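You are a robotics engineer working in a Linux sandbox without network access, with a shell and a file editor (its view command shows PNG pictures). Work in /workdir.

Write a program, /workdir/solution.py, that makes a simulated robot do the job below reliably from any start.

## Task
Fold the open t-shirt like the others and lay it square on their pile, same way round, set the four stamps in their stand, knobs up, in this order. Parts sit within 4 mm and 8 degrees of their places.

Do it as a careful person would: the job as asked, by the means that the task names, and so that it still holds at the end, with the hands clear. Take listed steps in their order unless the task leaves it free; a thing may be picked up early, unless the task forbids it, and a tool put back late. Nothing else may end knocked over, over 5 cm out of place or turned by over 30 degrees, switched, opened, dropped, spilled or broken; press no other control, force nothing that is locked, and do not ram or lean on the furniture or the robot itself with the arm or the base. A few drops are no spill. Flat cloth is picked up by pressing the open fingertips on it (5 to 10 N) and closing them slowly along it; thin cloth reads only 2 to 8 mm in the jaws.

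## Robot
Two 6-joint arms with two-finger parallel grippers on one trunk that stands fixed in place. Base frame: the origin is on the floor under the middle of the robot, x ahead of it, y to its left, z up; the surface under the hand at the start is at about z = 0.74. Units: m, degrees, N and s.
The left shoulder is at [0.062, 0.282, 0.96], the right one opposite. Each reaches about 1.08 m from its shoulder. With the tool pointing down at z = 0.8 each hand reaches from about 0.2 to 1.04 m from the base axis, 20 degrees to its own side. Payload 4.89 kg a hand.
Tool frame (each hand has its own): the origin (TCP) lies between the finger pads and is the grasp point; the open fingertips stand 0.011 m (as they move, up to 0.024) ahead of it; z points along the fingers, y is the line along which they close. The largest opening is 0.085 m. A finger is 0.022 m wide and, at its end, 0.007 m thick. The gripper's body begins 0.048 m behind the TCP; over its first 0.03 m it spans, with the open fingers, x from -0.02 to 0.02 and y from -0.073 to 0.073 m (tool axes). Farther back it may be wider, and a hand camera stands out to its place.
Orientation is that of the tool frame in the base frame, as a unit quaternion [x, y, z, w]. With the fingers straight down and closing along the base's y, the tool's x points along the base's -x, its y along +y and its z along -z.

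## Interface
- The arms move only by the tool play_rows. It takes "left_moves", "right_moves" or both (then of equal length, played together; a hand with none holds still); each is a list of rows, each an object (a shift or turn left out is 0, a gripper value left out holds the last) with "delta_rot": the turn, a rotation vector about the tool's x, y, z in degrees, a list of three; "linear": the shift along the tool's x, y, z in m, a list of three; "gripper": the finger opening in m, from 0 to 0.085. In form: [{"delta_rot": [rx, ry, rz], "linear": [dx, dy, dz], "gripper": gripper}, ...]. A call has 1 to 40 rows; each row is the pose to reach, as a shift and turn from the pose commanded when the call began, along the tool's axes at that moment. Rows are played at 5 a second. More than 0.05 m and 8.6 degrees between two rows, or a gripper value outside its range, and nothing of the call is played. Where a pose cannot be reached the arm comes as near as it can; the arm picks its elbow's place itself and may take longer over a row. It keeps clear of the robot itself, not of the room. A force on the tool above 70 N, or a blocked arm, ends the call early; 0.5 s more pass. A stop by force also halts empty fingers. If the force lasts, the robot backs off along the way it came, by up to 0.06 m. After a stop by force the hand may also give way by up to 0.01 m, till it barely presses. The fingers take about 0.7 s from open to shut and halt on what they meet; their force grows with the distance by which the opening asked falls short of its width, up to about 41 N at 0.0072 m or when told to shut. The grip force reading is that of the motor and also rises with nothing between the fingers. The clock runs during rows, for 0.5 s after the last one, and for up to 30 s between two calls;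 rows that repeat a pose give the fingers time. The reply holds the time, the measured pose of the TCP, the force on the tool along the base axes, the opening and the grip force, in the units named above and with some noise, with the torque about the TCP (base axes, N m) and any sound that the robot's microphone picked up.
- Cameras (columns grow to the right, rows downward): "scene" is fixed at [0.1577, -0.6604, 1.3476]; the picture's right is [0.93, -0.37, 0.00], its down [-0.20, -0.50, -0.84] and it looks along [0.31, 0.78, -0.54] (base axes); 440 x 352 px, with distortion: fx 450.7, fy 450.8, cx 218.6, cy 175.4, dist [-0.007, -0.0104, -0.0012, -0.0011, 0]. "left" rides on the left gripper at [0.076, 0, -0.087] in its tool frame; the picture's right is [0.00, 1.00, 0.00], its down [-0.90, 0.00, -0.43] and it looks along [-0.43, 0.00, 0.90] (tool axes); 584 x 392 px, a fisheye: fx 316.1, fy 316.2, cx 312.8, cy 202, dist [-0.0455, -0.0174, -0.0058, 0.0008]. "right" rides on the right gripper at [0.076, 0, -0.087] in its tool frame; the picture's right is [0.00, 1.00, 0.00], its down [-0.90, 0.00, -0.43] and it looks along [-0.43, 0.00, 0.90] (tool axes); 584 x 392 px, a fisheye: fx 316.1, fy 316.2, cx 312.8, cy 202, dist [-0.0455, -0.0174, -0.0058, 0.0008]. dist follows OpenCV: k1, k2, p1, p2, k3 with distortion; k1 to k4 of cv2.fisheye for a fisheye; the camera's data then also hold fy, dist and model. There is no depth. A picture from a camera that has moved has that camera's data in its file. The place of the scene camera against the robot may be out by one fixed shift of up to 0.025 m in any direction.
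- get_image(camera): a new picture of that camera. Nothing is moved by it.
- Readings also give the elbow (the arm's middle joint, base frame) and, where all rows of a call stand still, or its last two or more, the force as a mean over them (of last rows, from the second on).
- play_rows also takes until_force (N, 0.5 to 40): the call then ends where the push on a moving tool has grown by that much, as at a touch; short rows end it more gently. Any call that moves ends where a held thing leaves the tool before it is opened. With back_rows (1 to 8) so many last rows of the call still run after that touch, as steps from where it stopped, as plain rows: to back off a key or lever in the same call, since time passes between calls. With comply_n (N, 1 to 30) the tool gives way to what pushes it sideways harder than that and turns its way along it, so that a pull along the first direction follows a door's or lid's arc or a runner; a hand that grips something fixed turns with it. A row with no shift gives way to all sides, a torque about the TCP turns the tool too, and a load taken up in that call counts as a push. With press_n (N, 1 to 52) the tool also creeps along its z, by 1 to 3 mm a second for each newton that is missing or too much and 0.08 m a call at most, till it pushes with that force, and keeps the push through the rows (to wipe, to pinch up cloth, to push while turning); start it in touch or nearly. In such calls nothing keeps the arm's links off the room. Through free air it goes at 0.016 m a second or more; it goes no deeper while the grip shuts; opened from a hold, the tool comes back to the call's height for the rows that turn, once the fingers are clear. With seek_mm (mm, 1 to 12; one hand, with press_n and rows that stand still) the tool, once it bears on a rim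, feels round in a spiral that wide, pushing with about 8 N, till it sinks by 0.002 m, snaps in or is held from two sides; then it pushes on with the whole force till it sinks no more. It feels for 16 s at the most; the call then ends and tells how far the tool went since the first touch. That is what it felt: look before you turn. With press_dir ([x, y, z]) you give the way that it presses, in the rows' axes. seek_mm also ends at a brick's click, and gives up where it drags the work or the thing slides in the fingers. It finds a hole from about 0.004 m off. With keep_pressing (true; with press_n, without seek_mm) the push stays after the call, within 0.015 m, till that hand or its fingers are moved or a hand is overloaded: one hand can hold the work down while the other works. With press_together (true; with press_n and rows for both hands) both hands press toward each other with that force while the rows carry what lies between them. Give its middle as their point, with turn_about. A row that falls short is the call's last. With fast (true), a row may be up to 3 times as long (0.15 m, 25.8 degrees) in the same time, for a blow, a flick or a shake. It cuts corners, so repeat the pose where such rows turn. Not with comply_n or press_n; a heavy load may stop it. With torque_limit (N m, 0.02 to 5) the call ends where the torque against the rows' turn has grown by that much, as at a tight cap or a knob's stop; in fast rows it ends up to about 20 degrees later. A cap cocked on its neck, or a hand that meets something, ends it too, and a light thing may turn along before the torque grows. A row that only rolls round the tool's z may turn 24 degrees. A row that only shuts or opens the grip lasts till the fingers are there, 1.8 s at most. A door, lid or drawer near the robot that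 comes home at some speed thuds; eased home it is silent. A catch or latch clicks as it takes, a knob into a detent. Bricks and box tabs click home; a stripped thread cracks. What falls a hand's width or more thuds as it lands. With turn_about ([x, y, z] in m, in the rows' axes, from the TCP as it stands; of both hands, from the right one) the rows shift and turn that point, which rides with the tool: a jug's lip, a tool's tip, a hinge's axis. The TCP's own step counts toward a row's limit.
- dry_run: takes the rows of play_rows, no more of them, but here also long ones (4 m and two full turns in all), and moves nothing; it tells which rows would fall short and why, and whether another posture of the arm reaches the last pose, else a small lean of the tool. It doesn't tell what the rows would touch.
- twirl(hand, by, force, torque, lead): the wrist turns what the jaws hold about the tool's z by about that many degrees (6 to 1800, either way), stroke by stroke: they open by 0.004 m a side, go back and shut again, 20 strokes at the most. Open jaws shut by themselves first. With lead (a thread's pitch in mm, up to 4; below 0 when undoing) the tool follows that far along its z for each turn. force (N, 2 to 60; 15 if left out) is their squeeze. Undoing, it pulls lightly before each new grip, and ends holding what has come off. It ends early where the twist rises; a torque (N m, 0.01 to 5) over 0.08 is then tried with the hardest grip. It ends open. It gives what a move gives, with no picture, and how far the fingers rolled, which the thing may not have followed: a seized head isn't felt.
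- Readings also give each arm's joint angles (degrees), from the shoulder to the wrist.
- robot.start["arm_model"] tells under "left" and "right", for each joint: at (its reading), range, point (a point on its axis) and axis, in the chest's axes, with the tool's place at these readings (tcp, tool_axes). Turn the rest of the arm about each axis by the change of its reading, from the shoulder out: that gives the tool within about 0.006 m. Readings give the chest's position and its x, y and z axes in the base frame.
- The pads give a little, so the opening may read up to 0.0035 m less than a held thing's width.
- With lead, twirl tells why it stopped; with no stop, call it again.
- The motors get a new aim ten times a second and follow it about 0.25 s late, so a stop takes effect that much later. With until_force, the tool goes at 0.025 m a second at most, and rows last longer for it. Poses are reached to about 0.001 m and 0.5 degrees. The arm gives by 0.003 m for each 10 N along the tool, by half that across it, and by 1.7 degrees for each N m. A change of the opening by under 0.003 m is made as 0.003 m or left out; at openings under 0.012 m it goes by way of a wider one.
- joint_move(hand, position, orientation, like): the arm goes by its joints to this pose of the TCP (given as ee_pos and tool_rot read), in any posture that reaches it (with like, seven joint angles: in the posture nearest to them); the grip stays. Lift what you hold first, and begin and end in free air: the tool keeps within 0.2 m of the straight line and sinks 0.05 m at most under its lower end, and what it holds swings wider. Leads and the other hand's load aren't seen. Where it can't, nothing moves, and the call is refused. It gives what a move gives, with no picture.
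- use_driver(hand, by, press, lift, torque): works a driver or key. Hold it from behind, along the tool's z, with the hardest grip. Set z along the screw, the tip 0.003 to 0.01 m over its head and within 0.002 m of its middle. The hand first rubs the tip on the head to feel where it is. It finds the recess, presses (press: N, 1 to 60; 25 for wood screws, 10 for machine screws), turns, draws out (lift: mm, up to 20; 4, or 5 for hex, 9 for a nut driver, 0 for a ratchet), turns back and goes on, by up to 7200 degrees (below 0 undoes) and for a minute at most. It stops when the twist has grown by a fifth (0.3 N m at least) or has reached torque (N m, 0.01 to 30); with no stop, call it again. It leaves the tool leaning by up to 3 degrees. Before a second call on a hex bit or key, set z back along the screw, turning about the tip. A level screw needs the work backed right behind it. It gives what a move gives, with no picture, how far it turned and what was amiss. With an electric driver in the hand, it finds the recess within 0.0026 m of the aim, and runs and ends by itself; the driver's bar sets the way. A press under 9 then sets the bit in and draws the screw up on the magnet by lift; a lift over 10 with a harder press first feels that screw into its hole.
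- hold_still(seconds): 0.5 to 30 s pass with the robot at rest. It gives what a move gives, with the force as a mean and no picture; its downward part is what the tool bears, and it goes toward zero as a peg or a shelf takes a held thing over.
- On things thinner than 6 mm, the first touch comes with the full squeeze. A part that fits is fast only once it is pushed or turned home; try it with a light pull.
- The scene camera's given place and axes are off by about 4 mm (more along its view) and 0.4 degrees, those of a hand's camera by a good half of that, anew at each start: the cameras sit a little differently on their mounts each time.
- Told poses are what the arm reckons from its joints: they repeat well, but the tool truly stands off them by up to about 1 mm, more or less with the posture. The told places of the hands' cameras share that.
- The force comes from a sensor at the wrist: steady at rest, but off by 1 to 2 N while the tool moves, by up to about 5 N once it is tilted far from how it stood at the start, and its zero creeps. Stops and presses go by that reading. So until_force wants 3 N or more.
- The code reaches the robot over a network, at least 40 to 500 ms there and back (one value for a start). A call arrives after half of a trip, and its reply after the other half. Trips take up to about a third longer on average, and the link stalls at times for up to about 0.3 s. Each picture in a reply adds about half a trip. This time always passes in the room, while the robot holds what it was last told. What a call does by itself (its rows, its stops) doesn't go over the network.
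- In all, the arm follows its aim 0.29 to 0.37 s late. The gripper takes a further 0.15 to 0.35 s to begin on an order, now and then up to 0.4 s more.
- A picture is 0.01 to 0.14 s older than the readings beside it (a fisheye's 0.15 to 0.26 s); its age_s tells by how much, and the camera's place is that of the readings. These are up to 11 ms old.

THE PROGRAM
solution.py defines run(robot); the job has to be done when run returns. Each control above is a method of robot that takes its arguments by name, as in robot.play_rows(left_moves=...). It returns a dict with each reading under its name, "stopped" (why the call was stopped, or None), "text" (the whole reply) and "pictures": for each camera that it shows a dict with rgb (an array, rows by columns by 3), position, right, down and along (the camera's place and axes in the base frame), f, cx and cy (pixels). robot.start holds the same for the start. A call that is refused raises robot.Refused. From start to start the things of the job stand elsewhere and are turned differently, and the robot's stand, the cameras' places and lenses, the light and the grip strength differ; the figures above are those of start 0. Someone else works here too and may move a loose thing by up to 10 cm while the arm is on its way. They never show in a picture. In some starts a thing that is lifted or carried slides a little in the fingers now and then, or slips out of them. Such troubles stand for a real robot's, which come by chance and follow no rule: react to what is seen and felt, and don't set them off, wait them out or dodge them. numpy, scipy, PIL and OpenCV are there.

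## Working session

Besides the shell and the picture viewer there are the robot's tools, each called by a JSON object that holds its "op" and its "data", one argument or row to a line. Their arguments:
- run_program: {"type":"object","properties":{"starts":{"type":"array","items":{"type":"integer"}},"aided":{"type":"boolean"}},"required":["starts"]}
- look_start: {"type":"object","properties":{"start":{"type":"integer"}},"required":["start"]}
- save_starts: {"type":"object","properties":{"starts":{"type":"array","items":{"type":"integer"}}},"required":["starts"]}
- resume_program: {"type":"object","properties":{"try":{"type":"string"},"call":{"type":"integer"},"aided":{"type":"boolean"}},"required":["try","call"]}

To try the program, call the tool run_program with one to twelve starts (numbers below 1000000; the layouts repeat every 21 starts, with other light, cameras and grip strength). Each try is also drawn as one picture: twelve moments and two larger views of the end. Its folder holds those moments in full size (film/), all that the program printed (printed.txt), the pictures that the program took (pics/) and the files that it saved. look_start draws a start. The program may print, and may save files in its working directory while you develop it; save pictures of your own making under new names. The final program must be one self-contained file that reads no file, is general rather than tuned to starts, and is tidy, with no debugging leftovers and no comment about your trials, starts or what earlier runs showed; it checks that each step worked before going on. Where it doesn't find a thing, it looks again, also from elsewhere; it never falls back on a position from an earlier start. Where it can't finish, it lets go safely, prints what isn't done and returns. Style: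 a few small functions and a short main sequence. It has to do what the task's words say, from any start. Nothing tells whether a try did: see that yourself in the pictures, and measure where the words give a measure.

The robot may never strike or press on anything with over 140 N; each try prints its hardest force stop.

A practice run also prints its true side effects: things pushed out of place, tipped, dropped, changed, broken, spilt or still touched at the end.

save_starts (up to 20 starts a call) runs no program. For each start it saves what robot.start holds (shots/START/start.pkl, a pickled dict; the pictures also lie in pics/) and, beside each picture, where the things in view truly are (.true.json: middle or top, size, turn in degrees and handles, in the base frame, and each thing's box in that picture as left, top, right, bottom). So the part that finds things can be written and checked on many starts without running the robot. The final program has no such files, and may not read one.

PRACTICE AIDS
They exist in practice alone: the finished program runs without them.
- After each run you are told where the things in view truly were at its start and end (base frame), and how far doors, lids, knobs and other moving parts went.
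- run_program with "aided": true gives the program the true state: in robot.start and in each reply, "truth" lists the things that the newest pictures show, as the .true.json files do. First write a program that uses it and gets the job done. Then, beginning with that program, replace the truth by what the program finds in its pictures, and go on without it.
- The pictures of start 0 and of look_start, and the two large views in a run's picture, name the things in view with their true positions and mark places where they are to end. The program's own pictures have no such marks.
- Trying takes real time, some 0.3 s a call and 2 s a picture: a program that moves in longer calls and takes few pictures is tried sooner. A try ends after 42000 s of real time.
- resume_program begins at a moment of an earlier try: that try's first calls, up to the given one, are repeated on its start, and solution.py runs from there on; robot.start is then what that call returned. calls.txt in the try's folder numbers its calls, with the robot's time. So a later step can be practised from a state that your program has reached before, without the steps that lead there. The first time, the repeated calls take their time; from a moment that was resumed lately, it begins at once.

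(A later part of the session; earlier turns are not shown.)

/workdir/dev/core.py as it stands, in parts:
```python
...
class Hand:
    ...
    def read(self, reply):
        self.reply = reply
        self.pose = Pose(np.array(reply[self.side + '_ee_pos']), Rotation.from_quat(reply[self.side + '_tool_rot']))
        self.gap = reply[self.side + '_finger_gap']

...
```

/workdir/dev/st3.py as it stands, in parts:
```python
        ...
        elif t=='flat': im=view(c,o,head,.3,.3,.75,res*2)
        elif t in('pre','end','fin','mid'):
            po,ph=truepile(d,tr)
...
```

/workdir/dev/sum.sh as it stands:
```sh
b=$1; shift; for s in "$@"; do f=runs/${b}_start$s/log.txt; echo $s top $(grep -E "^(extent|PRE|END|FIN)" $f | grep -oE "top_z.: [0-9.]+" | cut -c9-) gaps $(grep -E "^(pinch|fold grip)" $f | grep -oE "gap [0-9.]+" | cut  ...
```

```bash
cd /workdir; grep -E "edges|laid|fold grip|Trace|Error" /tmp/x_start3/log.txt | cut -c1-140; python3 dev/t8.py 99 >/dev/null;  grep -E "edges|laid|fold grip|Trace|Error" /tmp/x_start99/log.txt | cut -c1-140; sed -i "s/^set_stamps=lambda.*/set_stamps=lambda *a:0\n_o=outline\ndef outline(h,f,s,z):\n    p=_o(h,f,s,z)\n    return p-(0,.03) if TAG[0]=='pre' else p/" dev/t8.py; python3 dev/t8.py 99 >/dev/null;  grep -E "edges|laid|fold grip|Trace|Error" /tmp/x_start99/log.txt | cut -c1-140
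```

```text
fold grip t 0 p [0.7395, 0.1817, 0.7745] F [0.0, 0.0, 0.0] gap 0.004 gf 0.1 None
laid t 0 p [0.7628, 0.6764, 0.7755] F [0.0, 0.0, 0.0] gap 0.004 gf 0.1 None
edges -0.08600000000000001 0.061999999999999986 0.016000000000000014 []
fold grip t 0 p [0.8148, 0.6879, 0.7835] F [0.0, 0.0, 0.0] gap 0.004 gf 0.1 None
laid t 0 p [0.8181, 0.7189, 0.7774] F [0.0, 0.0, 0.0] gap 0.004 gf 0.1 None
edges -0.08600000000000001 0.096 -0.006666666666666664 []
fold grip t 0 p [0.7395, 0.1817, 0.7745] F [0.0, 0.0, 0.0] gap 0.004 gf 0.1 None
laid t 0 p [0.7639, 0.6813, 0.7755] F [0.0, 0.0, 0.0] gap 0.004 gf 0.1 None
edges -0.08600000000000001 0.06699999999999999 0.012666666666666678 []
fold grip t 0 p [0.8274, 0.697, 0.7833] F [0.0, 0.0, 0.0] gap 0.004 gf 0.1 None
laid t 0 p [0.8288, 0.7201, 0.7755] F [0.0, 0.0, 0.0] gap 0.004 gf 0.1 None
fold grip t 0 p [0.7209, 0.7161, 0.7833] F [0.0, 0.0, 0.0] gap 0.004 gf 0.1 None
laid t 0 p [0.7187, 0.7414, 0.7755] F [0.0, 0.0, 0.0] gap 0.004 gf 0.1 None
edges -0.08600000000000001 0.096 -0.006666666666666664 []
fold grip t 0 p [0.7395, 0.1817, 0.7745] F [0.0, 0.0, 0.0] gap 0.004 gf 0.1 None
laid t 0 p [0.7639, 0.6813, 0.7755] F [0.0, 0.0, 0.0] gap 0.004 gf 0.1 None
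edges -0.05600000000000001 0.09699999999999999 -0.02733333333333332 []
```

{"op": "run_program", "data": {
  "starts": [84,88,87,92,86,102,95,85,94,99,89,93],
  "aided": true
}}

```text
start 84: the program ran to its end; ended at 177 s after 155 calls; force stops 0; side effects: none; picture: runs/028_start84/film.png
truly, at the start (base frame, m): blue t-shirt middle [0.506, -0.25, 0.742], its own corners (two of the hem, then the upper outer ends) [[0.283, -0.428, 0.742], [0.266, -0.096, 0.742], [0.608, 0.008, 0.743], [0.634, -0.496, 0.743]], the middle of its top edge [0.709, -0.239, 0.742], 100% lying open; round stamp middle [0.33, 0.109, 0.763], turned 72.0 degrees; round stamp middle [0.319, 0.242, 0.763], turned 2.0 degrees; round stamp middle [0.407, -0.052, 0.763], turned -17.0 degrees; round stamp middle [0.457, 0.216, 0.763], turned 17.0 degrees; stamp stand middle [0.565, 0.15, 0.749], turned -90.0 degrees; napkin middle [0.88, -0.26, 0.741], its own corners [[1.044, -0.128, 0.741], [0.748, -0.097, 0.742], [0.722, -0.392, 0.741], [1.008, -0.422, 0.741]], 99% lying open; hexagonal resist block middle [0.75, -0.545, 0.758], turned 107.0 degrees
truly, at the end (base frame, m): blue t-shirt middle [0.454, -0.621, 0.794], its own corners (two of the hem, then the upper outer ends) [[0.424, -0.565, 0.79], [0.408, -0.639, 0.791], [0.482, -0.575, 0.8], [0.471, -0.661, 0.783]], the middle of its top edge [0.565, -0.647, 0.787], 27% lying open; round stamp middle [0.33, 0.109, 0.763], turned 72.0 degrees; round stamp middle [0.319, 0.242, 0.763], turned 2.0 degrees; round stamp middle [0.407, -0.052, 0.763], turned -17.0 degrees; round stamp middle [0.457, 0.216, 0.763], turned 17.0 degrees; folded blue t-shirt middle [0.465, -0.621, 0.771], turned -98.0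 degrees; folded blue t-shirt middle [0.464, -0.624, 0.75], turned -100.0 degrees; hexagonal resist block middle [0.75, -0.545, 0.758], turned 107.0 degrees

start 88: the program ran to its end; ended at 198 s after 160 calls; force stops 0; side effects: none; picture: runs/028_start88/film.png
truly, at the start (base frame, m): blue t-shirt middle [0.744, 0.1, 0.742], its own corners (two of the hem, then the upper outer ends) [[0.966, 0.278, 0.742], [0.984, -0.054, 0.742], [0.642, -0.158, 0.743], [0.616, 0.346, 0.743]], the middle of its top edge [0.541, 0.089, 0.742], 100% lying open; round stamp middle [0.825, -0.194, 0.763], turned -135.0 degrees; round stamp middle [0.903, -0.417, 0.763], turned 20.0 degrees; round stamp middle [0.921, -0.295, 0.763], turned 89.0 degrees; round stamp middle [0.758, -0.325, 0.763], turned 95.0 degrees; napkin middle [0.37, 0.11, 0.741], its own corners [[0.206, -0.023, 0.741], [0.502, -0.053, 0.742], [0.528, 0.242, 0.741], [0.242, 0.272, 0.741]], 99% lying open; stamp stand middle [0.685, -0.3, 0.749], turned 90.0 degrees; hexagonal resist block middle [0.5, 0.395, 0.758], turned -73.0 degrees; blue indigo pot middle [0.425, 0.395, 0.766], turned -90.0 degrees; kit case middle [0.395, -0.26, 0.757], turned -90.0 degrees
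truly, at the end (base frame, m): blue t-shirt middle [0.777, 0.499, 0.795], its own corners (two of the hem, then the upper outer ends) [[0.823, 0.457, 0.79], [0.825, 0.532, 0.784], [0.766, 0.445, 0.8], [0.735, 0.524, 0.782]], the middle of its top edge [0.673, 0.476, 0.785], 26% lying open; round stamp middle [0.825, -0.194, 0.763], turned -135.0 degrees; round stamp middle [0.903, -0.417, 0.763], turned 20.0 degrees; round stamp middle [0.921, -0.295, 0.763], turned 89.0 degrees; round stamp middle [0.758, -0.325, 0.763], turned 95.0 degrees; red madder pot middle [0.387, 0.475, 0.766], turned -90.0 degrees; square resist block middle [0.462, 0.475, 0.758], turned -73.0 degrees; purple logwood pot middle [0.312, 0.475, 0.766], turned -90.0 degrees; blue indigo pot middle [0.425, 0.395, 0.766], turned -90.0 degrees; hexagonal resist block middle [0.5, 0.395, 0.758], turned -73.0 degrees; triangular resist block middle [0.356, 0.397, 0.758], turned -73.0 degrees; yellow weld pot middle [0.275, 0.395, 0.766], turned -90.0 degrees; kit case middle [0.395, -0.26, 0.757], turned -90.0 degrees; folded blue t-shirt middle [0.771, 0.498, 0.771], turned 106.0 degrees; folded blue t-shirt middle [0.772, 0.49, 0.75], turned 104.0 degrees

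start 87: the program ran to its end; ended at 217 s after 166 calls; force stops 0; side effects: none; picture: runs/028_start87/film.png
truly, at the start (base frame, m): blue t-shirt middle [0.744, 0.25, 0.742], its own corners (two of the hem, then the upper outer ends) [[0.966, 0.428, 0.742], [0.984, 0.096, 0.742], [0.642, -0.008, 0.743], [0.616, 0.496, 0.743]], the middle of its top edge [0.541, 0.239, 0.742], 100% lying open; round stamp middle [0.789, 0.005, 0.763], turned -69.0 degrees; round stamp middle [0.901, -0.16, 0.763], turned -62.0 degrees; round stamp middle [0.863, 0.042, 0.763], turned -89.0 degrees; round stamp middle [0.83, -0.077, 0.763], turned 30.0 degrees; stamp stand middle [0.685, -0.15, 0.749], turned 90.0 degrees; kit case middle [0.395, -0.11, 0.757], turned -90.0 degrees; hexagonal resist block middle [0.5, 0.545, 0.758], turned -73.0 degrees; napkin middle [0.37, 0.26, 0.741], its own corners [[0.206, 0.127, 0.741], [0.502, 0.097, 0.742], [0.528, 0.392, 0.741], [0.242, 0.422, 0.741]], 99% lying open
truly, at the end (base frame, m): blue t-shirt middle [0.809, 0.679, 0.792], its own corners (two of the hem, then the upper outer ends) [[0.877, 0.635, 0.792], [0.858, 0.715, 0.788], [0.81, 0.634, 0.789], [0.763, 0.703, 0.783]], the middle of its top edge [0.694, 0.652, 0.786], 29% lying open; round stamp middle [0.789, 0.005, 0.763], turned -69.0 degrees; round stamp middle [0.901, -0.16, 0.763], turned -62.0 degrees; round stamp middle [0.863, 0.042, 0.763], turned -89.0 degrees; round stamp middle [0.83, -0.077, 0.763], turned 30.0 degrees; blue indigo pot middle [0.425, 0.545, 0.766], turned -90.0 degrees; hexagonal resist block middle [0.5, 0.545, 0.758], turned -73.0 degrees; red madder pot middle [0.387, 0.625, 0.766], turned -90.0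 degrees; square resist block middle [0.462, 0.625, 0.758], turned -73.0 degrees; triangular resist block middle [0.356, 0.547, 0.758], turned -73.0 degrees; purple logwood pot middle [0.312, 0.625, 0.766], turned -90.0 degrees; yellow weld pot middle [0.275, 0.545, 0.766], turned -90.0 degrees; napkin middle [0.37, 0.26, 0.741], its own corners [[0.206, 0.127, 0.741], [0.502, 0.097, 0.742], [0.528, 0.392, 0.741], [0.242, 0.422, 0.741]], 99% lying open

start 92: the program ran to its end; ended at 192 s after 155 calls; force stops 0; side effects: none; picture: runs/028_start92/film.png
truly, at the start (base frame, m): blue t-shirt middle [0.506, -0.25, 0.742], its own corners (two of the hem, then the upper outer ends) [[0.283, -0.428, 0.742], [0.266, -0.096, 0.742], [0.608, 0.008, 0.743], [0.634, -0.496, 0.743]], the middle of its top edge [0.709, -0.239, 0.742], 100% lying open; round stamp middle [0.372, 0.023, 0.763], turned 159.0 degrees; round stamp middle [0.34, 0.112, 0.763], turned -35.0 degrees; round stamp middle [0.453, 0.128, 0.763], turned 5.0 degrees; round stamp middle [0.429, 0.231, 0.763], turned -81.0 degrees; stamp stand middle [0.565, 0.15, 0.749], turned -90.0 degrees; kit case middle [0.855, 0.11, 0.757], turned 90.0 degrees
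truly, at the end (base frame, m): blue t-shirt middle [0.427, -0.615, 0.793], its own corners (two of the hem, then the upper outer ends) [[0.368, -0.568, 0.791], [0.38, -0.653, 0.785], [0.435, -0.566, 0.794], [0.471, -0.64, 0.783]], the middle of its top edge [0.539, -0.602, 0.784], 28% lying open; round stamp middle [0.372, 0.023, 0.763], turned 159.0 degrees; round stamp middle [0.34, 0.112, 0.763], turned -35.0 degrees; round stamp middle [0.453, 0.128, 0.763], turned 5.0 degrees; round stamp middle [0.429, 0.231, 0.763], turned -81.0 degrees; folded blue t-shirt middle [0.437, -0.609, 0.771], turned -80.0 degrees; folded blue t-shirt middle [0.437, -0.6, 0.75], turned -83.0 degrees; hexagonal resist block middle [0.75, -0.545, 0.758], turned 107.0 degrees

start 86: the program ran to its end; ended at 214 s after 160 calls; force stops 0; side effects: none; picture: runs/028_start86/film.png
truly, at the start (base frame, m): blue t-shirt middle [0.744, 0.15, 0.742], its own corners (two of the hem, then the upper outer ends) [[0.966, 0.328, 0.742], [0.984, -0.004, 0.742], [0.642, -0.108, 0.743], [0.616, 0.396, 0.743]], the middle of its top edge [0.541, 0.139, 0.742], 100% lying open; round stamp middle [0.922, -0.083, 0.763], turned -154.0 degrees; round stamp middle [0.78, -0.139, 0.763], turned 20.0 degrees; round stamp middle [0.857, -0.17, 0.763], turned -144.0 degrees; round stamp middle [0.873, -0.365, 0.763], turned 126.0 degrees; stamp stand middle [0.685, -0.25, 0.749], turned 90.0 degrees; napkin middle [0.37, 0.16, 0.741], its own corners [[0.206, 0.027, 0.741], [0.502, -0.003, 0.742], [0.528, 0.292, 0.741], [0.242, 0.322, 0.741]], 99% lying open; hexagonal resist block middle [0.5, 0.445, 0.758], turned -73.0 degrees; kit case middle [0.395, -0.21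, 0.757], turned -90.0 degrees; blue indigo pot middle [0.425, 0.445, 0.766], turned -90.0 degrees
truly, at the end (base frame, m): blue t-shirt middle [0.753, 0.535, 0.793], its own corners (two of the hem, then the upper outer ends) [[0.787, 0.474, 0.795], [0.807, 0.528, 0.789], [0.72, 0.495, 0.797], [0.727, 0.581, 0.783]], the middle of its top edge [0.639, 0.563, 0.783], 28% lying open; round stamp middle [0.922, -0.083, 0.763], turned -154.0 degrees; round stamp middle [0.78, -0.139, 0.763], turned 20.0 degrees; round stamp middle [0.857, -0.17, 0.763], turned -144.0 degrees; round stamp middle [0.873, -0.365, 0.763], turned 126.0 degrees; red madder pot middle [0.387, 0.525, 0.766], turned -90.0 degrees; square resist block middle [0.462, 0.525, 0.758], turned -73.0 degrees; blue indigo pot middle [0.425, 0.445, 0.766], turned -90.0 degrees; purple logwood pot middle [0.312, 0.525, 0.766], turned -90.0 degrees; hexagonal resist block middle [0.5, 0.445, 0.758], turned -73.0 degrees; triangular resist block middle [0.356, 0.447, 0.758], turned -73.0 degrees; yellow weld pot middle [0.275, 0.445, 0.766], turned -90.0 degrees; folded blue t-shirt middle [0.739, 0.531, 0.771], turned 77.0 degrees; folded blue t-shirt middle [0.741, 0.53, 0.75], turned 75.0 degrees; kit case middle [0.395, -0.21, 0.757], turned -90.0 degrees

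start 102: the program ran to its end; ended at 210 s after 250 calls; force stops 0; side effects: none; picture: runs/028_start102/film.png
truly, at the start (base frame, m): blue t-shirt middle [0.806, -0.25, 0.742], its own corners (two of the hem, then the upper outer ends) [[0.583, -0.428, 0.742], [0.566, -0.096, 0.742], [0.908, 0.008, 0.743], [0.934, -0.496, 0.743]], the middle of its top edge [1.009, -0.239, 0.742], 100% lying open; round stamp middle [0.771, 0.147, 0.763], turned -76.0 degrees; round stamp middle [0.657, 0.232, 0.763], turned -23.0 degrees; round stamp middle [0.722, 0.048, 0.763], turned -4.0 degrees; round stamp middle [0.6, 0.093, 0.763], turned -89.0 degrees
truly, at the end (base frame, m): blue t-shirt middle [0.822, -0.65, 0.794], its own corners (two of the hem, then the upper outer ends) [[0.764, -0.65, 0.792], [0.782, -0.693, 0.783], [0.821, -0.586, 0.797], [0.876, -0.681, 0.783]], the middle of its top edge [0.92, -0.584, 0.783], 26% lying open; round stamp middle [0.771, 0.147, 0.763], turned -76.0 degrees; round stamp middle [0.657, 0.232, 0.763], turned -23.0 degrees; round stamp middle [0.722, 0.048, 0.763], turned -4.0 degrees; round stamp middle [0.6, 0.093, 0.763], turned -89.0 degrees

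start 95: the program ran to its end; ended at 238 s after 168 calls; force stops 0; side effects: none; picture: runs/028_start95/film.png
truly, at the start (base frame, m): blue t-shirt middle [0.506, -0.25, 0.742], its own corners (two of the hem, then the upper outer ends) [[0.283, -0.428, 0.742], [0.266, -0.096, 0.742], [0.608, 0.008, 0.743], [0.634, -0.496, 0.743]], the middle of its top edge [0.709, -0.239, 0.742], 100% lying open; round stamp middle [0.33, 0.267, 0.763], turned 78.0 degrees; round stamp middle [0.392, 0.081, 0.763], turned 101.0 degrees; round stamp middle [0.371, 0.16, 0.763], turned -15.0 degrees; round stamp middle [0.44, 0.239, 0.763], turned -103.0 degrees; stamp stand middle [0.565, 0.15, 0.749], turned -90.0 degrees; kit case middle [0.855, 0.11, 0.757], turned 90.0 degrees
truly, at the end (base frame, m): blue t-shirt middle [0.516, -0.635, 0.794], its own corners (two of the hem, then the upper outer ends) [[0.478, -0.577, 0.791], [0.456, -0.634, 0.787], [0.565, -0.589, 0.79], [0.536, -0.669, 0.783]], the middle of its top edge [0.622, -0.684, 0.788], 27% lying open; round stamp middle [0.33, 0.267, 0.763], turned 78.0 degrees; round stamp middle [0.392, 0.081, 0.763], turned 101.0 degrees; round stamp middle [0.371, 0.16, 0.763], turned -15.0 degrees; round stamp middle [0.44, 0.239, 0.763], turned -103.0 degrees; folded blue t-shirt middle [0.524, -0.636, 0.771], turned -109.0 degrees; folded blue t-shirt middle [0.522, -0.631, 0.75], turned -111.0 degrees; hexagonal resist block middle [0.75, -0.545, 0.758], turned 107.0 degrees

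start 85: the program ran to its end; ended at 259 s after 202 calls; force stops 0; side effects: none; picture: runs/028_start85/film.png
truly, at the start (base frame, m): blue t-shirt middle [0.744, 0.2, 0.742], its own corners (two of the hem, then the upper outer ends) [[0.966, 0.378, 0.742], [0.984, 0.046, 0.742], [0.642, -0.058, 0.743], [0.616, 0.446, 0.743]], the middle of its top edge [0.541, 0.189, 0.742], 100% lying open; round stamp middle [0.914, -0.312, 0.763], turned 148.0 degrees; round stamp middle [0.873, -0.218, 0.763], turned 143.0 degrees; round stamp middle [0.855, -0.135, 0.763], turned 81.0 degrees; round stamp middle [0.78, -0.216, 0.763], turned -12.0 degrees; napkin middle [0.37, 0.21, 0.741], its own corners [[0.206, 0.077, 0.741], [0.502, 0.047, 0.742], [0.528, 0.342, 0.741], [0.242, 0.372, 0.741]], 99% lying open; stamp stand middle [0.685, -0.2, 0.749], turned 90.0 degrees; kit case middle [0.395, -0.16, 0.757], turned -90.0 degrees; hexagonal resist block middle [0.5, 0.495, 0.758], turned -73.0 degrees
truly, at the end (base frame, m): blue t-shirt middle [0.758, 0.634, 0.794], its own corners (two of the hem, then the upper outer ends) [[0.819, 0.598, 0.792], [0.793, 0.661, 0.787], [0.744, 0.602, 0.789], [0.717, 0.652, 0.782]], the middle of its top edge [0.649, 0.606, 0.785], 27% lying open; round stamp middle [0.914, -0.312, 0.763], turned 148.0 degrees; round stamp middle [0.873, -0.218, 0.763], turned 143.0 degrees; round stamp middle [0.855, -0.135, 0.763], turned 81.0 degrees; round stamp middle [0.78, -0.216, 0.763], turned -12.0 degrees; blue indigo pot middle [0.425, 0.495, 0.766], turned -90.0 degrees; red madder pot middle [0.387, 0.575, 0.766], turned -90.0 degrees; square resist block middle [0.462, 0.575, 0.758], turned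 -73.0 degrees; hexagonal resist block middle [0.5, 0.495, 0.758], turned -73.0 degrees; triangular resist block middle [0.356, 0.497, 0.758], turned -73.0 degrees; purple logwood pot middle [0.312, 0.575, 0.766], turned -90.0 degrees; yellow weld pot middle [0.275, 0.495, 0.766], turned -90.0 degrees; folded blue t-shirt middle [0.746, 0.638, 0.771], turned 108.0 degrees; folded blue t-shirt middle [0.747, 0.631, 0.75], turned 105.0 degrees

start 94: the program ran to its end; ended at 152 s after 119 calls; force stops 0; side effects: none; picture: runs/028_start94/film.png
truly, at the start (base frame, m): blue t-shirt middle [0.744, 0.15, 0.742], its own corners (two of the hem, then the upper outer ends) [[0.966, 0.328, 0.742], [0.984, -0.004, 0.742], [0.642, -0.108, 0.743], [0.616, 0.396, 0.743]], the middle of its top edge [0.541, 0.139, 0.742], 100% lying open; round stamp middle [0.923, -0.159, 0.763], turned -152.0 degrees; round stamp middle [0.882, -0.236, 0.763], turned -1.0 degrees; round stamp middle [0.799, -0.254, 0.763], turned 110.0 degrees; round stamp middle [0.907, -0.369, 0.763], turned 155.0 degrees; stamp stand middle [0.685, -0.25, 0.749], turned 90.0 degrees; kit case middle [0.395, -0.21, 0.757], turned -90.0 degrees; napkin middle [0.37, 0.16, 0.741], its own corners [[0.206, 0.027, 0.741], [0.502, -0.003, 0.742], [0.528, 0.292, 0.741], [0.242, 0.322, 0.741]], 99% lying open; hexagonal resist block middle [0.5, 0.445, 0.758], turned -73.0 degrees; blue indigo pot middle [0.425, 0.445, 0.766], turned -90.0 degrees; triangular resist block middle [0.356, 0.447, 0.758], turned -73.0 degrees
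truly, at the end (base frame, m): blue t-shirt middle [0.771, 0.501, 0.783], its own corners (two of the hem, then the upper outer ends) [[0.77, 0.415, 0.758], [0.826, 0.546, 0.783], [0.763, 0.498, 0.777], [0.683, 0.338, 0.756]], the middle of its top edge [0.71, 0.529, 0.783], 30% lying open; round stamp middle [0.923, -0.159, 0.763], turned -152.0 degrees; round stamp middle [0.882, -0.236, 0.763], turned -1.0 degrees; round stamp middle [0.799, -0.254, 0.763], turned 110.0 degrees; round stamp middle [0.907, -0.369, 0.763], turned 155.0 degrees; red madder pot middle [0.387, 0.525, 0.766], turned -90.0 degrees; square resist block middle [0.462, 0.525, 0.758], turned -73.0 degrees; blue indigo pot middle [0.425, 0.445, 0.766], turned -90.0 degrees; purple logwood pot middle [0.312, 0.525, 0.766], turned -90.0 degrees; hexagonal resist block middle [0.5, 0.445, 0.758], turned -73.0 degrees; triangular resist block middle [0.356, 0.447, 0.758], turned -73.0 degrees; yellow weld pot middle [0.275, 0.445, 0.766], turned -90.0 degrees; folded blue t-shirt middle [0.784, 0.588, 0.771], turned 74.0 degrees; kit case middle [0.395, -0.21, 0.757], turned -90.0 degrees
TROUBLE a sleeve hangs off the pile

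start 99: the program ran to its end; ended at 200 s after 170 calls; force stops 0; side effects: none; picture: runs/028_start99/film.png
truly, at the start (base frame, m): blue t-shirt middle [0.506, -0.25, 0.742], its own corners (two of the hem, then the upper outer ends) [[0.283, -0.428, 0.742], [0.266, -0.096, 0.742], [0.608, 0.008, 0.743], [0.634, -0.496, 0.743]], the middle of its top edge [0.709, -0.239, 0.742], 100% lying open; round stamp middle [0.313, 0.146, 0.763], turned -69.0 degrees; round stamp middle [0.37, -0.056, 0.763], turned -96.0 degrees; round stamp middle [0.464, 0.097, 0.763], turned -91.0 degrees; round stamp middle [0.392, 0.231, 0.763], turned -26.0 degrees; stamp stand middle [0.565, 0.15, 0.749], turned -90.0 degrees; napkin middle [0.88, -0.26, 0.741], its own corners [[1.044, -0.128, 0.741], [0.748, -0.097, 0.742], [0.722, -0.392, 0.741], [1.008, -0.422, 0.741]], 99% lying open; hexagonal resist block middle [0.75, -0.545, 0.758], turned 107.0 degrees; kit case middle [0.855, 0.11, 0.757], turned 90.0 degrees; blue indigo pot middle [0.825, -0.545, 0.766], turned 90.0 degrees
truly, at the end (base frame, m): blue t-shirt middle [0.437, -0.653, 0.793], its own corners (two of the hem, then the upper outer ends) [[0.37, -0.645, 0.785], [0.401, -0.696, 0.785], [0.43, -0.596, 0.789], [0.474, -0.675, 0.783]], the middle of its top edge [0.549, -0.606, 0.789], 28% lying open; round stamp middle [0.313, 0.146, 0.763], turned -69.0 degrees; round stamp middle [0.37, -0.056, 0.763], turned -96.0 degrees; round stamp middle [0.464, 0.097, 0.763], turned -91.0 degrees; round stamp middle [0.392, 0.231, 0.763], turned -26.0 degrees; folded blue t-shirt middle [0.446, -0.641, 0.771], turned -60.0 degrees; folded blue t-shirt middle [0.442, -0.642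, 0.75], turned -63.0 degrees; hexagonal resist block middle [0.75, -0.545, 0.758], turned 107.0 degrees

start 89: the program ran to its end; ended at 257 s after 199 calls; force stops 0; side effects: none; picture: runs/028_start89/film.png
truly, at the start (base frame, m): blue t-shirt middle [0.744, 0.2, 0.742], its own corners (two of the hem, then the upper outer ends) [[0.966, 0.378, 0.742], [0.984, 0.046, 0.742], [0.642, -0.058, 0.743], [0.616, 0.446, 0.743]], the middle of its top edge [0.541, 0.189, 0.742], 100% lying open; round stamp middle [0.837, -0.062, 0.763], turned 48.0 degrees; round stamp middle [0.89, -0.214, 0.763], turned 178.0 degrees; round stamp middle [0.901, -0.299, 0.763], turned -14.0 degrees; round stamp middle [0.958, -0.092, 0.763], turned -167.0 degrees; napkin middle [0.37, 0.21, 0.741], its own corners [[0.206, 0.077, 0.741], [0.502, 0.047, 0.742], [0.528, 0.342, 0.741], [0.242, 0.372, 0.741]], 99% lying open; stamp stand middle [0.685, -0.2, 0.749], turned 90.0 degrees; kit case middle [0.395, -0.16, 0.757], turned -90.0 degrees; hexagonal resist block middle [0.5, 0.495, 0.758], turned -73.0 degrees; blue indigo pot middle [0.425, 0.495, 0.766], turned -90.0 degrees; triangular resist block middle [0.356, 0.497, 0.758], turned -73.0 degrees
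truly, at the end (base frame, m): blue t-shirt middle [0.787, 0.596, 0.793], its own corners (two of the hem, then the upper outer ends) [[0.806, 0.518, 0.791], [0.836, 0.601, 0.788], [0.757, 0.566, 0.792], [0.778, 0.64, 0.783]], the middle of its top edge [0.679, 0.626, 0.783], 29% lying open; round stamp middle [0.837, -0.062, 0.763], turned 48.0 degrees; round stamp middle [0.89, -0.214, 0.763], turned 178.0 degrees; round stamp middle [0.901, -0.299, 0.763], turned -14.0 degrees; round stamp middle [0.958, -0.092, 0.763], turned -167.0 degrees; blue indigo pot middle [0.425, 0.495, 0.766], turned -90.0 degrees; red madder pot middle [0.387, 0.575, 0.766], turned -90.0 degrees; square resist block middle [0.462, 0.575, 0.758], turned -73.0 degrees; hexagonal resist block middle [0.5, 0.495, 0.758], turned -73.0 degrees; triangular resist block middle [0.356, 0.497, 0.758], turned -73.0 degrees; purple logwood pot middle [0.312, 0.575, 0.766], turned -90.0 degrees; folded blue t-shirt middle [0.773, 0.59, 0.771], turned 75.0 degrees; folded blue t-shirt middle [0.775, 0.587, 0.75], turned 72.0 degrees

start 93: the program ran to its end; ended at 126 s after 108 calls; force stops 0; side effects: none; picture: runs/028_start93/film.png
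truly, at the start (base frame, m): blue t-shirt middle [0.744, 0.25, 0.742], its own corners (two of the hem, then the upper outer ends) [[0.966, 0.428, 0.742], [0.984, 0.096, 0.742], [0.642, -0.008, 0.743], [0.616, 0.496, 0.743]], the middle of its top edge [0.541, 0.239, 0.742], 100% lying open; round stamp middle [0.874, 0.031, 0.763], turned -140.0 degrees; round stamp middle [0.849, -0.147, 0.763], turned 6.0 degrees; round stamp middle [0.84, -0.058, 0.763], turned 106.0 degrees; round stamp middle [0.955, -0.162, 0.763], turned -105.0 degrees; stamp stand middle [0.685, -0.15, 0.749], turned 90.0 degrees; napkin middle [0.37, 0.26, 0.741], its own corners [[0.206, 0.127, 0.741], [0.502, 0.097, 0.742], [0.528, 0.392, 0.741], [0.242, 0.422, 0.741]], 99% lying open; kit case middle [0.395, -0.11, 0.757], turned -90.0 degrees; hexagonal resist block middle [0.5, 0.545, 0.758], turned -73.0 degrees; blue indigo pot middle [0.425, 0.545, 0.766], turned -90.0 degrees; triangular resist block middle [0.356, 0.547, 0.758], turned -73.0 degrees
truly, at the end (base frame, m): blue t-shirt middle [0.782, 0.568, 0.783], its own corners (two of the hem, then the upper outer ends) [[0.81, 0.498, 0.752], [0.812, 0.631, 0.783], [0.788, 0.589, 0.782], [0.755, 0.388, 0.747]], the middle of its top edge [0.714, 0.559, 0.786], 28% lying open; round stamp middle [0.874, 0.031, 0.763], turned -140.0 degrees; round stamp middle [0.849, -0.147, 0.763], turned 6.0 degrees; round stamp middle [0.84, -0.058, 0.763], turned 106.0 degrees; round stamp middle [0.955, -0.162, 0.763], turned -105.0 degrees; blue indigo pot middle [0.425, 0.545, 0.766], turned -90.0 degrees; hexagonal resist block middle [0.5, 0.545, 0.758], turned -73.0 degrees; red madder pot middle [0.387, 0.625, 0.766],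 turned -90.0 degrees; square resist block middle [0.462, 0.625, 0.758], turned -73.0 degrees; triangular resist block middle [0.356, 0.547, 0.758], turned -73.0 degrees; yellow weld pot middle [0.275, 0.545, 0.766], turned -90.0 degrees; napkin middle [0.37, 0.26, 0.741], its own corners [[0.206, 0.127, 0.741], [0.502, 0.097, 0.742], [0.528, 0.392, 0.741], [0.242, 0.422, 0.741]], 99% lying open; folded blue t-shirt middle [0.776, 0.655, 0.771], turned 98.0 degrees
TROUBLE a sleeve hangs off the pile
```

```bash
cd /workdir; S="84 88 87 92 86 102 95 85 94 99 89 93"; RES=.0012 TAGS=packet,pre,one,fin python3 - <<'E'
import re
s=open('dev/st3.py').read()
if "'one'" not in s: open('dev/st3.py','w').write(s.replace("'fin','mid')","'fin','mid','one')"))
E
RES=.0012 TAGS=packet,pre,one,fin python3 dev/st3.py 028 $S; python3 dev/tr.py 028 $S; bash dev/sum.sh 028 $S; python3 dev/p4.py 028 $S; for s in $S; do echo $s $(grep ^edges runs/028_start$s/log.txt | awk '{printf "(%.3f %.3f %.3f) ",$2,$3,$4}'); done
```

```text
84 cuffs (95 -58 30)(109 54 34) neck (202 -2 2) box (-18 -74 14)(199 -84 3)(206 69 3)(-18 73 26) top 52
    END c (-10 -1 54) neck (102 -11 47) box (93 -65 49)(100 88 42)(-96 89 57)(-108 -90 56) tip (11 -38 43) top 79
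88 cuffs (94 -56 30)(121 32 38) neck (197 -2 2) box (-17 -77 11)(190 -89 12)(195 75 11)(-23 69 17) top 58
    END c (-6 0 55) neck (100 -5 45) box (-104 -80 45)(98 -78 43)(106 84 43)(-88 81 57) tip (27 -34 42) top 76
87 cuffs (94 -57 26)(112 49 33) neck (205 -4 2) box (-21 -84 19)(200 -85 3)(203 75 8)(-19 84 20) top 44
    END c (-15 10 52) neck (102 2 46) box (-104 -94 55)(104 -63 42)(97 103 40)(-108 109 46) tip (21 -26 43) top 72
92 cuffs (99 -49 35)(116 49 31) neck (200 -4 2) box (-20 -71 26)(192 -92 9)(199 75 7)(-20 71 14) top 48
    END c (-10 -4 53) neck (101 -10 44) box (-104 -102 49)(107 -71 46)(94 90 46)(-99 84 45) tip (28 -36 43) top 74
86 cuffs (98 -52 34)(114 56 40) neck (204 -5 2) box (-20 -75 25)(200 -87 1)(204 74 8)(-17 78 10) top 44
    END c (-12 -7 53) neck (104 -8 43) box (108 -83 45)(94 87 42)(-103 81 60)(-103 -107 50) tip (22 -46 43) top 73
102 cuffs (113 -59 35)(130 32 40) neck (204 0 2) box (-18 -71 12)(196 -86 10)(207 72 3)(-16 70 21) top 52
    END c (-16 -6 54) neck (100 11 43) box (-105 -99 50)(100 -77 49)(82 98 40)(-112 61 44) tip (19 -57 43) top 77
95 cuffs (120 -66 31)(119 43 35) neck (203 -1 2) box (-19 -77 17)(195 -91 7)(203 75 11)(-18 70 9) top 50
    END c (-7 -1 54) neck (108 -13 48) box (102 -76 47)(93 95 42)(-102 80 48)(-99 -90 45) tip (22 -27 43) top 75
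85 cuffs (103 1 28)(122 29 54) neck (198 -10 2) box (-23 -72 9)(198 -83 3)(197 70 7)(-21 65 14) top 56
    END c (-10 7 54) neck (102 0 45) box (-100 -86 52)(102 -72 50)(96 99 43)(-104 92 54) tip (23 -22 42) top 76
94 cuffs (104 -53 38)(125 14 46) neck (199 -8 2) box (-21 -71 9)(195 -87 7)(198 70 9)(-21 69 10) top 51
99 cuffs (112 -57 30)(103 55 38) neck (205 -1 2) box (-21 -79 17)(200 -83 4)(203 79 4)(-17 80 10) top 43
    END c (-13 -5 53) neck (106 -21 49) box (-102 -105 57)(106 -81 47)(94 78 49)(-107 89 50) tip (7 -43 43) top 74
89 cuffs (96 -52 28)(102 53 32) neck (200 -5 2) box (-23 -80 7)(195 -87 6)(195 81 10)(-22 78 29) top 47
    END c (-11 -9 53) neck (100 -10 43) box (96 -101 39)(98 84 46)(-93 91 53)(-108 -107 58) tip (8 -49 43) top 74
93 cuffs (96 -43 31)(111 35 53) neck (199 -9 2) box (-21 -75 19)(199 -80 5)(195 81 5)(-21 84 23) top 54
84 top 0.819 gaps 0037 0037 0059 0093 0096 bad 0
88 top 0.816 gaps 0032 0036 0036 0104 0092 bad 0
87 top 0.812 gaps 0035 0035 0039 0082 009 bad 0
92 top 0.814 gaps 0036 004 0036 0089 01 bad 0
86 top 0.813 gaps 0031 0037 0037 0084 0096 bad 0
102 top 0.817 gaps 0036 0036 0036 0104 0092 bad 0
95 top 0.815 gaps 0036 004 004 0088 008 0028 bad 0
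85 top 0.816 gaps 0035 004 0032 0085 0088 0025 0053 0075 bad 0
94 top gaps 0032 0036 0036 0071 bad 0
99 top 0.814 gaps 0035 0032 0035 0077 009 0038 bad 0
89 top 0.814 gaps 004 004 004 0097 0103 002 bad 0
93 top gaps 0036 004 004 0069 bad 0
84 est [4. 2.] 0.0 h 0.0411 | pre N 54 tip [ 11. -35.] sil -82 118 pr [-36.  48.] | fin N -10 tip [ 16. -37.] sil -94 94 pr [-29.   1.]
88 est [1. 1.] -0.5 h 0.0416 | pre N 43 tip [ 26. -33.] sil -82 110 pr [-37.  43.] | fin N -6 tip [ 28. -34.] sil -88 88 pr [-30.   6.]
87 est [5. 2.] 0.0 h 0.0418 | pre N 51 tip [ 27. -20.] sil -84 118 pr [-33.  44.] | fin N 4 tip [ 26. -25.] sil -94 106 pr [-28.   9.]
92 est [3. 0.] 0.0 h 0.0416 | pre N 48 tip [ 25. -32.] sil -82 118 pr [-33.  41.] | fin N -11 tip [ 31. -36.] sil -102 90 pr [-30.  -6.]
86 est [4. 1.] -1.0 h 0.0419 | pre N 39 tip [ 24. -35.] sil -82 116 pr [-32.  49.] | fin N -10 tip [ 27. -45.] sil -102 84 pr [-27.  -8.]
102 est [ 8. -2.] -0.5 h 0.0419 | pre N 53 tip [ 33. -44.] sil -78 100 pr [-32.  34.] | fin N 10 tip [ 28. -60.] sil -94 88 pr [-34.   3.]
95 est [4. 1.] -1.5 h 0.0412 | pre N 49 tip [ 26. -21.] sil -82 114 pr [-37.  46.] | fin N -15 tip [ 26. -26.] sil -92 90 pr [-26. -12.]
85 est [ 3. -3.] -0.5 h 0.0425 | pre N 55 tip [ 27. -17.] sil -80 116 pr [-37.  35.] | fin N -3 tip [ 26. -25.] sil -86 96 pr [-29.   6.]
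94 est [ 4. -2.] 0.0 h 0.0419 | pre N 75 tip [ 32. 266.] sil -82 200 pr [-32.  57.]
99 est [ 5. -2.] -1.0 h 0.0407 | pre N 49 tip [ 10. -42.] sil -80 114 pr [-30.  37.] | fin N -25 tip [ 11. -45.] sil -102 88 pr [-23. -15.]
89 est [-0. -3.] 0.5 h 0.0403 | pre N 26 tip [  4. -48.] sil -82 118 pr [-33.  58.] | fin N -12 tip [  8. -52.] sil -110 90 pr [-27.  -7.]
93 est [-0. -7.] -0.5 h 0.0416 | pre N 79 tip [ 60. 254.] sil -82 196 pr [-25.  58.]
84 (-0.118 0.030 0.059) (-0.092 0.096 -0.003)
88 (-0.110 0.038 0.048) (-0.088 0.090 -0.001)
87 (-0.118 0.030 0.059) (-0.106 0.094 0.008)
92 (-0.118 0.030 0.059) (-0.088 0.102 -0.009)
86 (-0.116 0.032 0.056) (-0.084 0.104 -0.013)
102 (-0.100 0.048 0.035) (-0.088 0.096 -0.005)
95 (-0.114 0.034 0.053) (-0.090 0.092 -0.001)
85 (-0.116 0.032 0.056) (-0.096 0.082 0.009) (-0.096 0.082 0.009)
94 (-0.230 -0.082 0.208)
99 (-0.114 0.039 0.050) (-0.082 0.104 -0.015)
89 (-0.118 0.035 0.055) (-0.088 0.110 -0.015)
93 (-0.222 -0.069 0.194)
```

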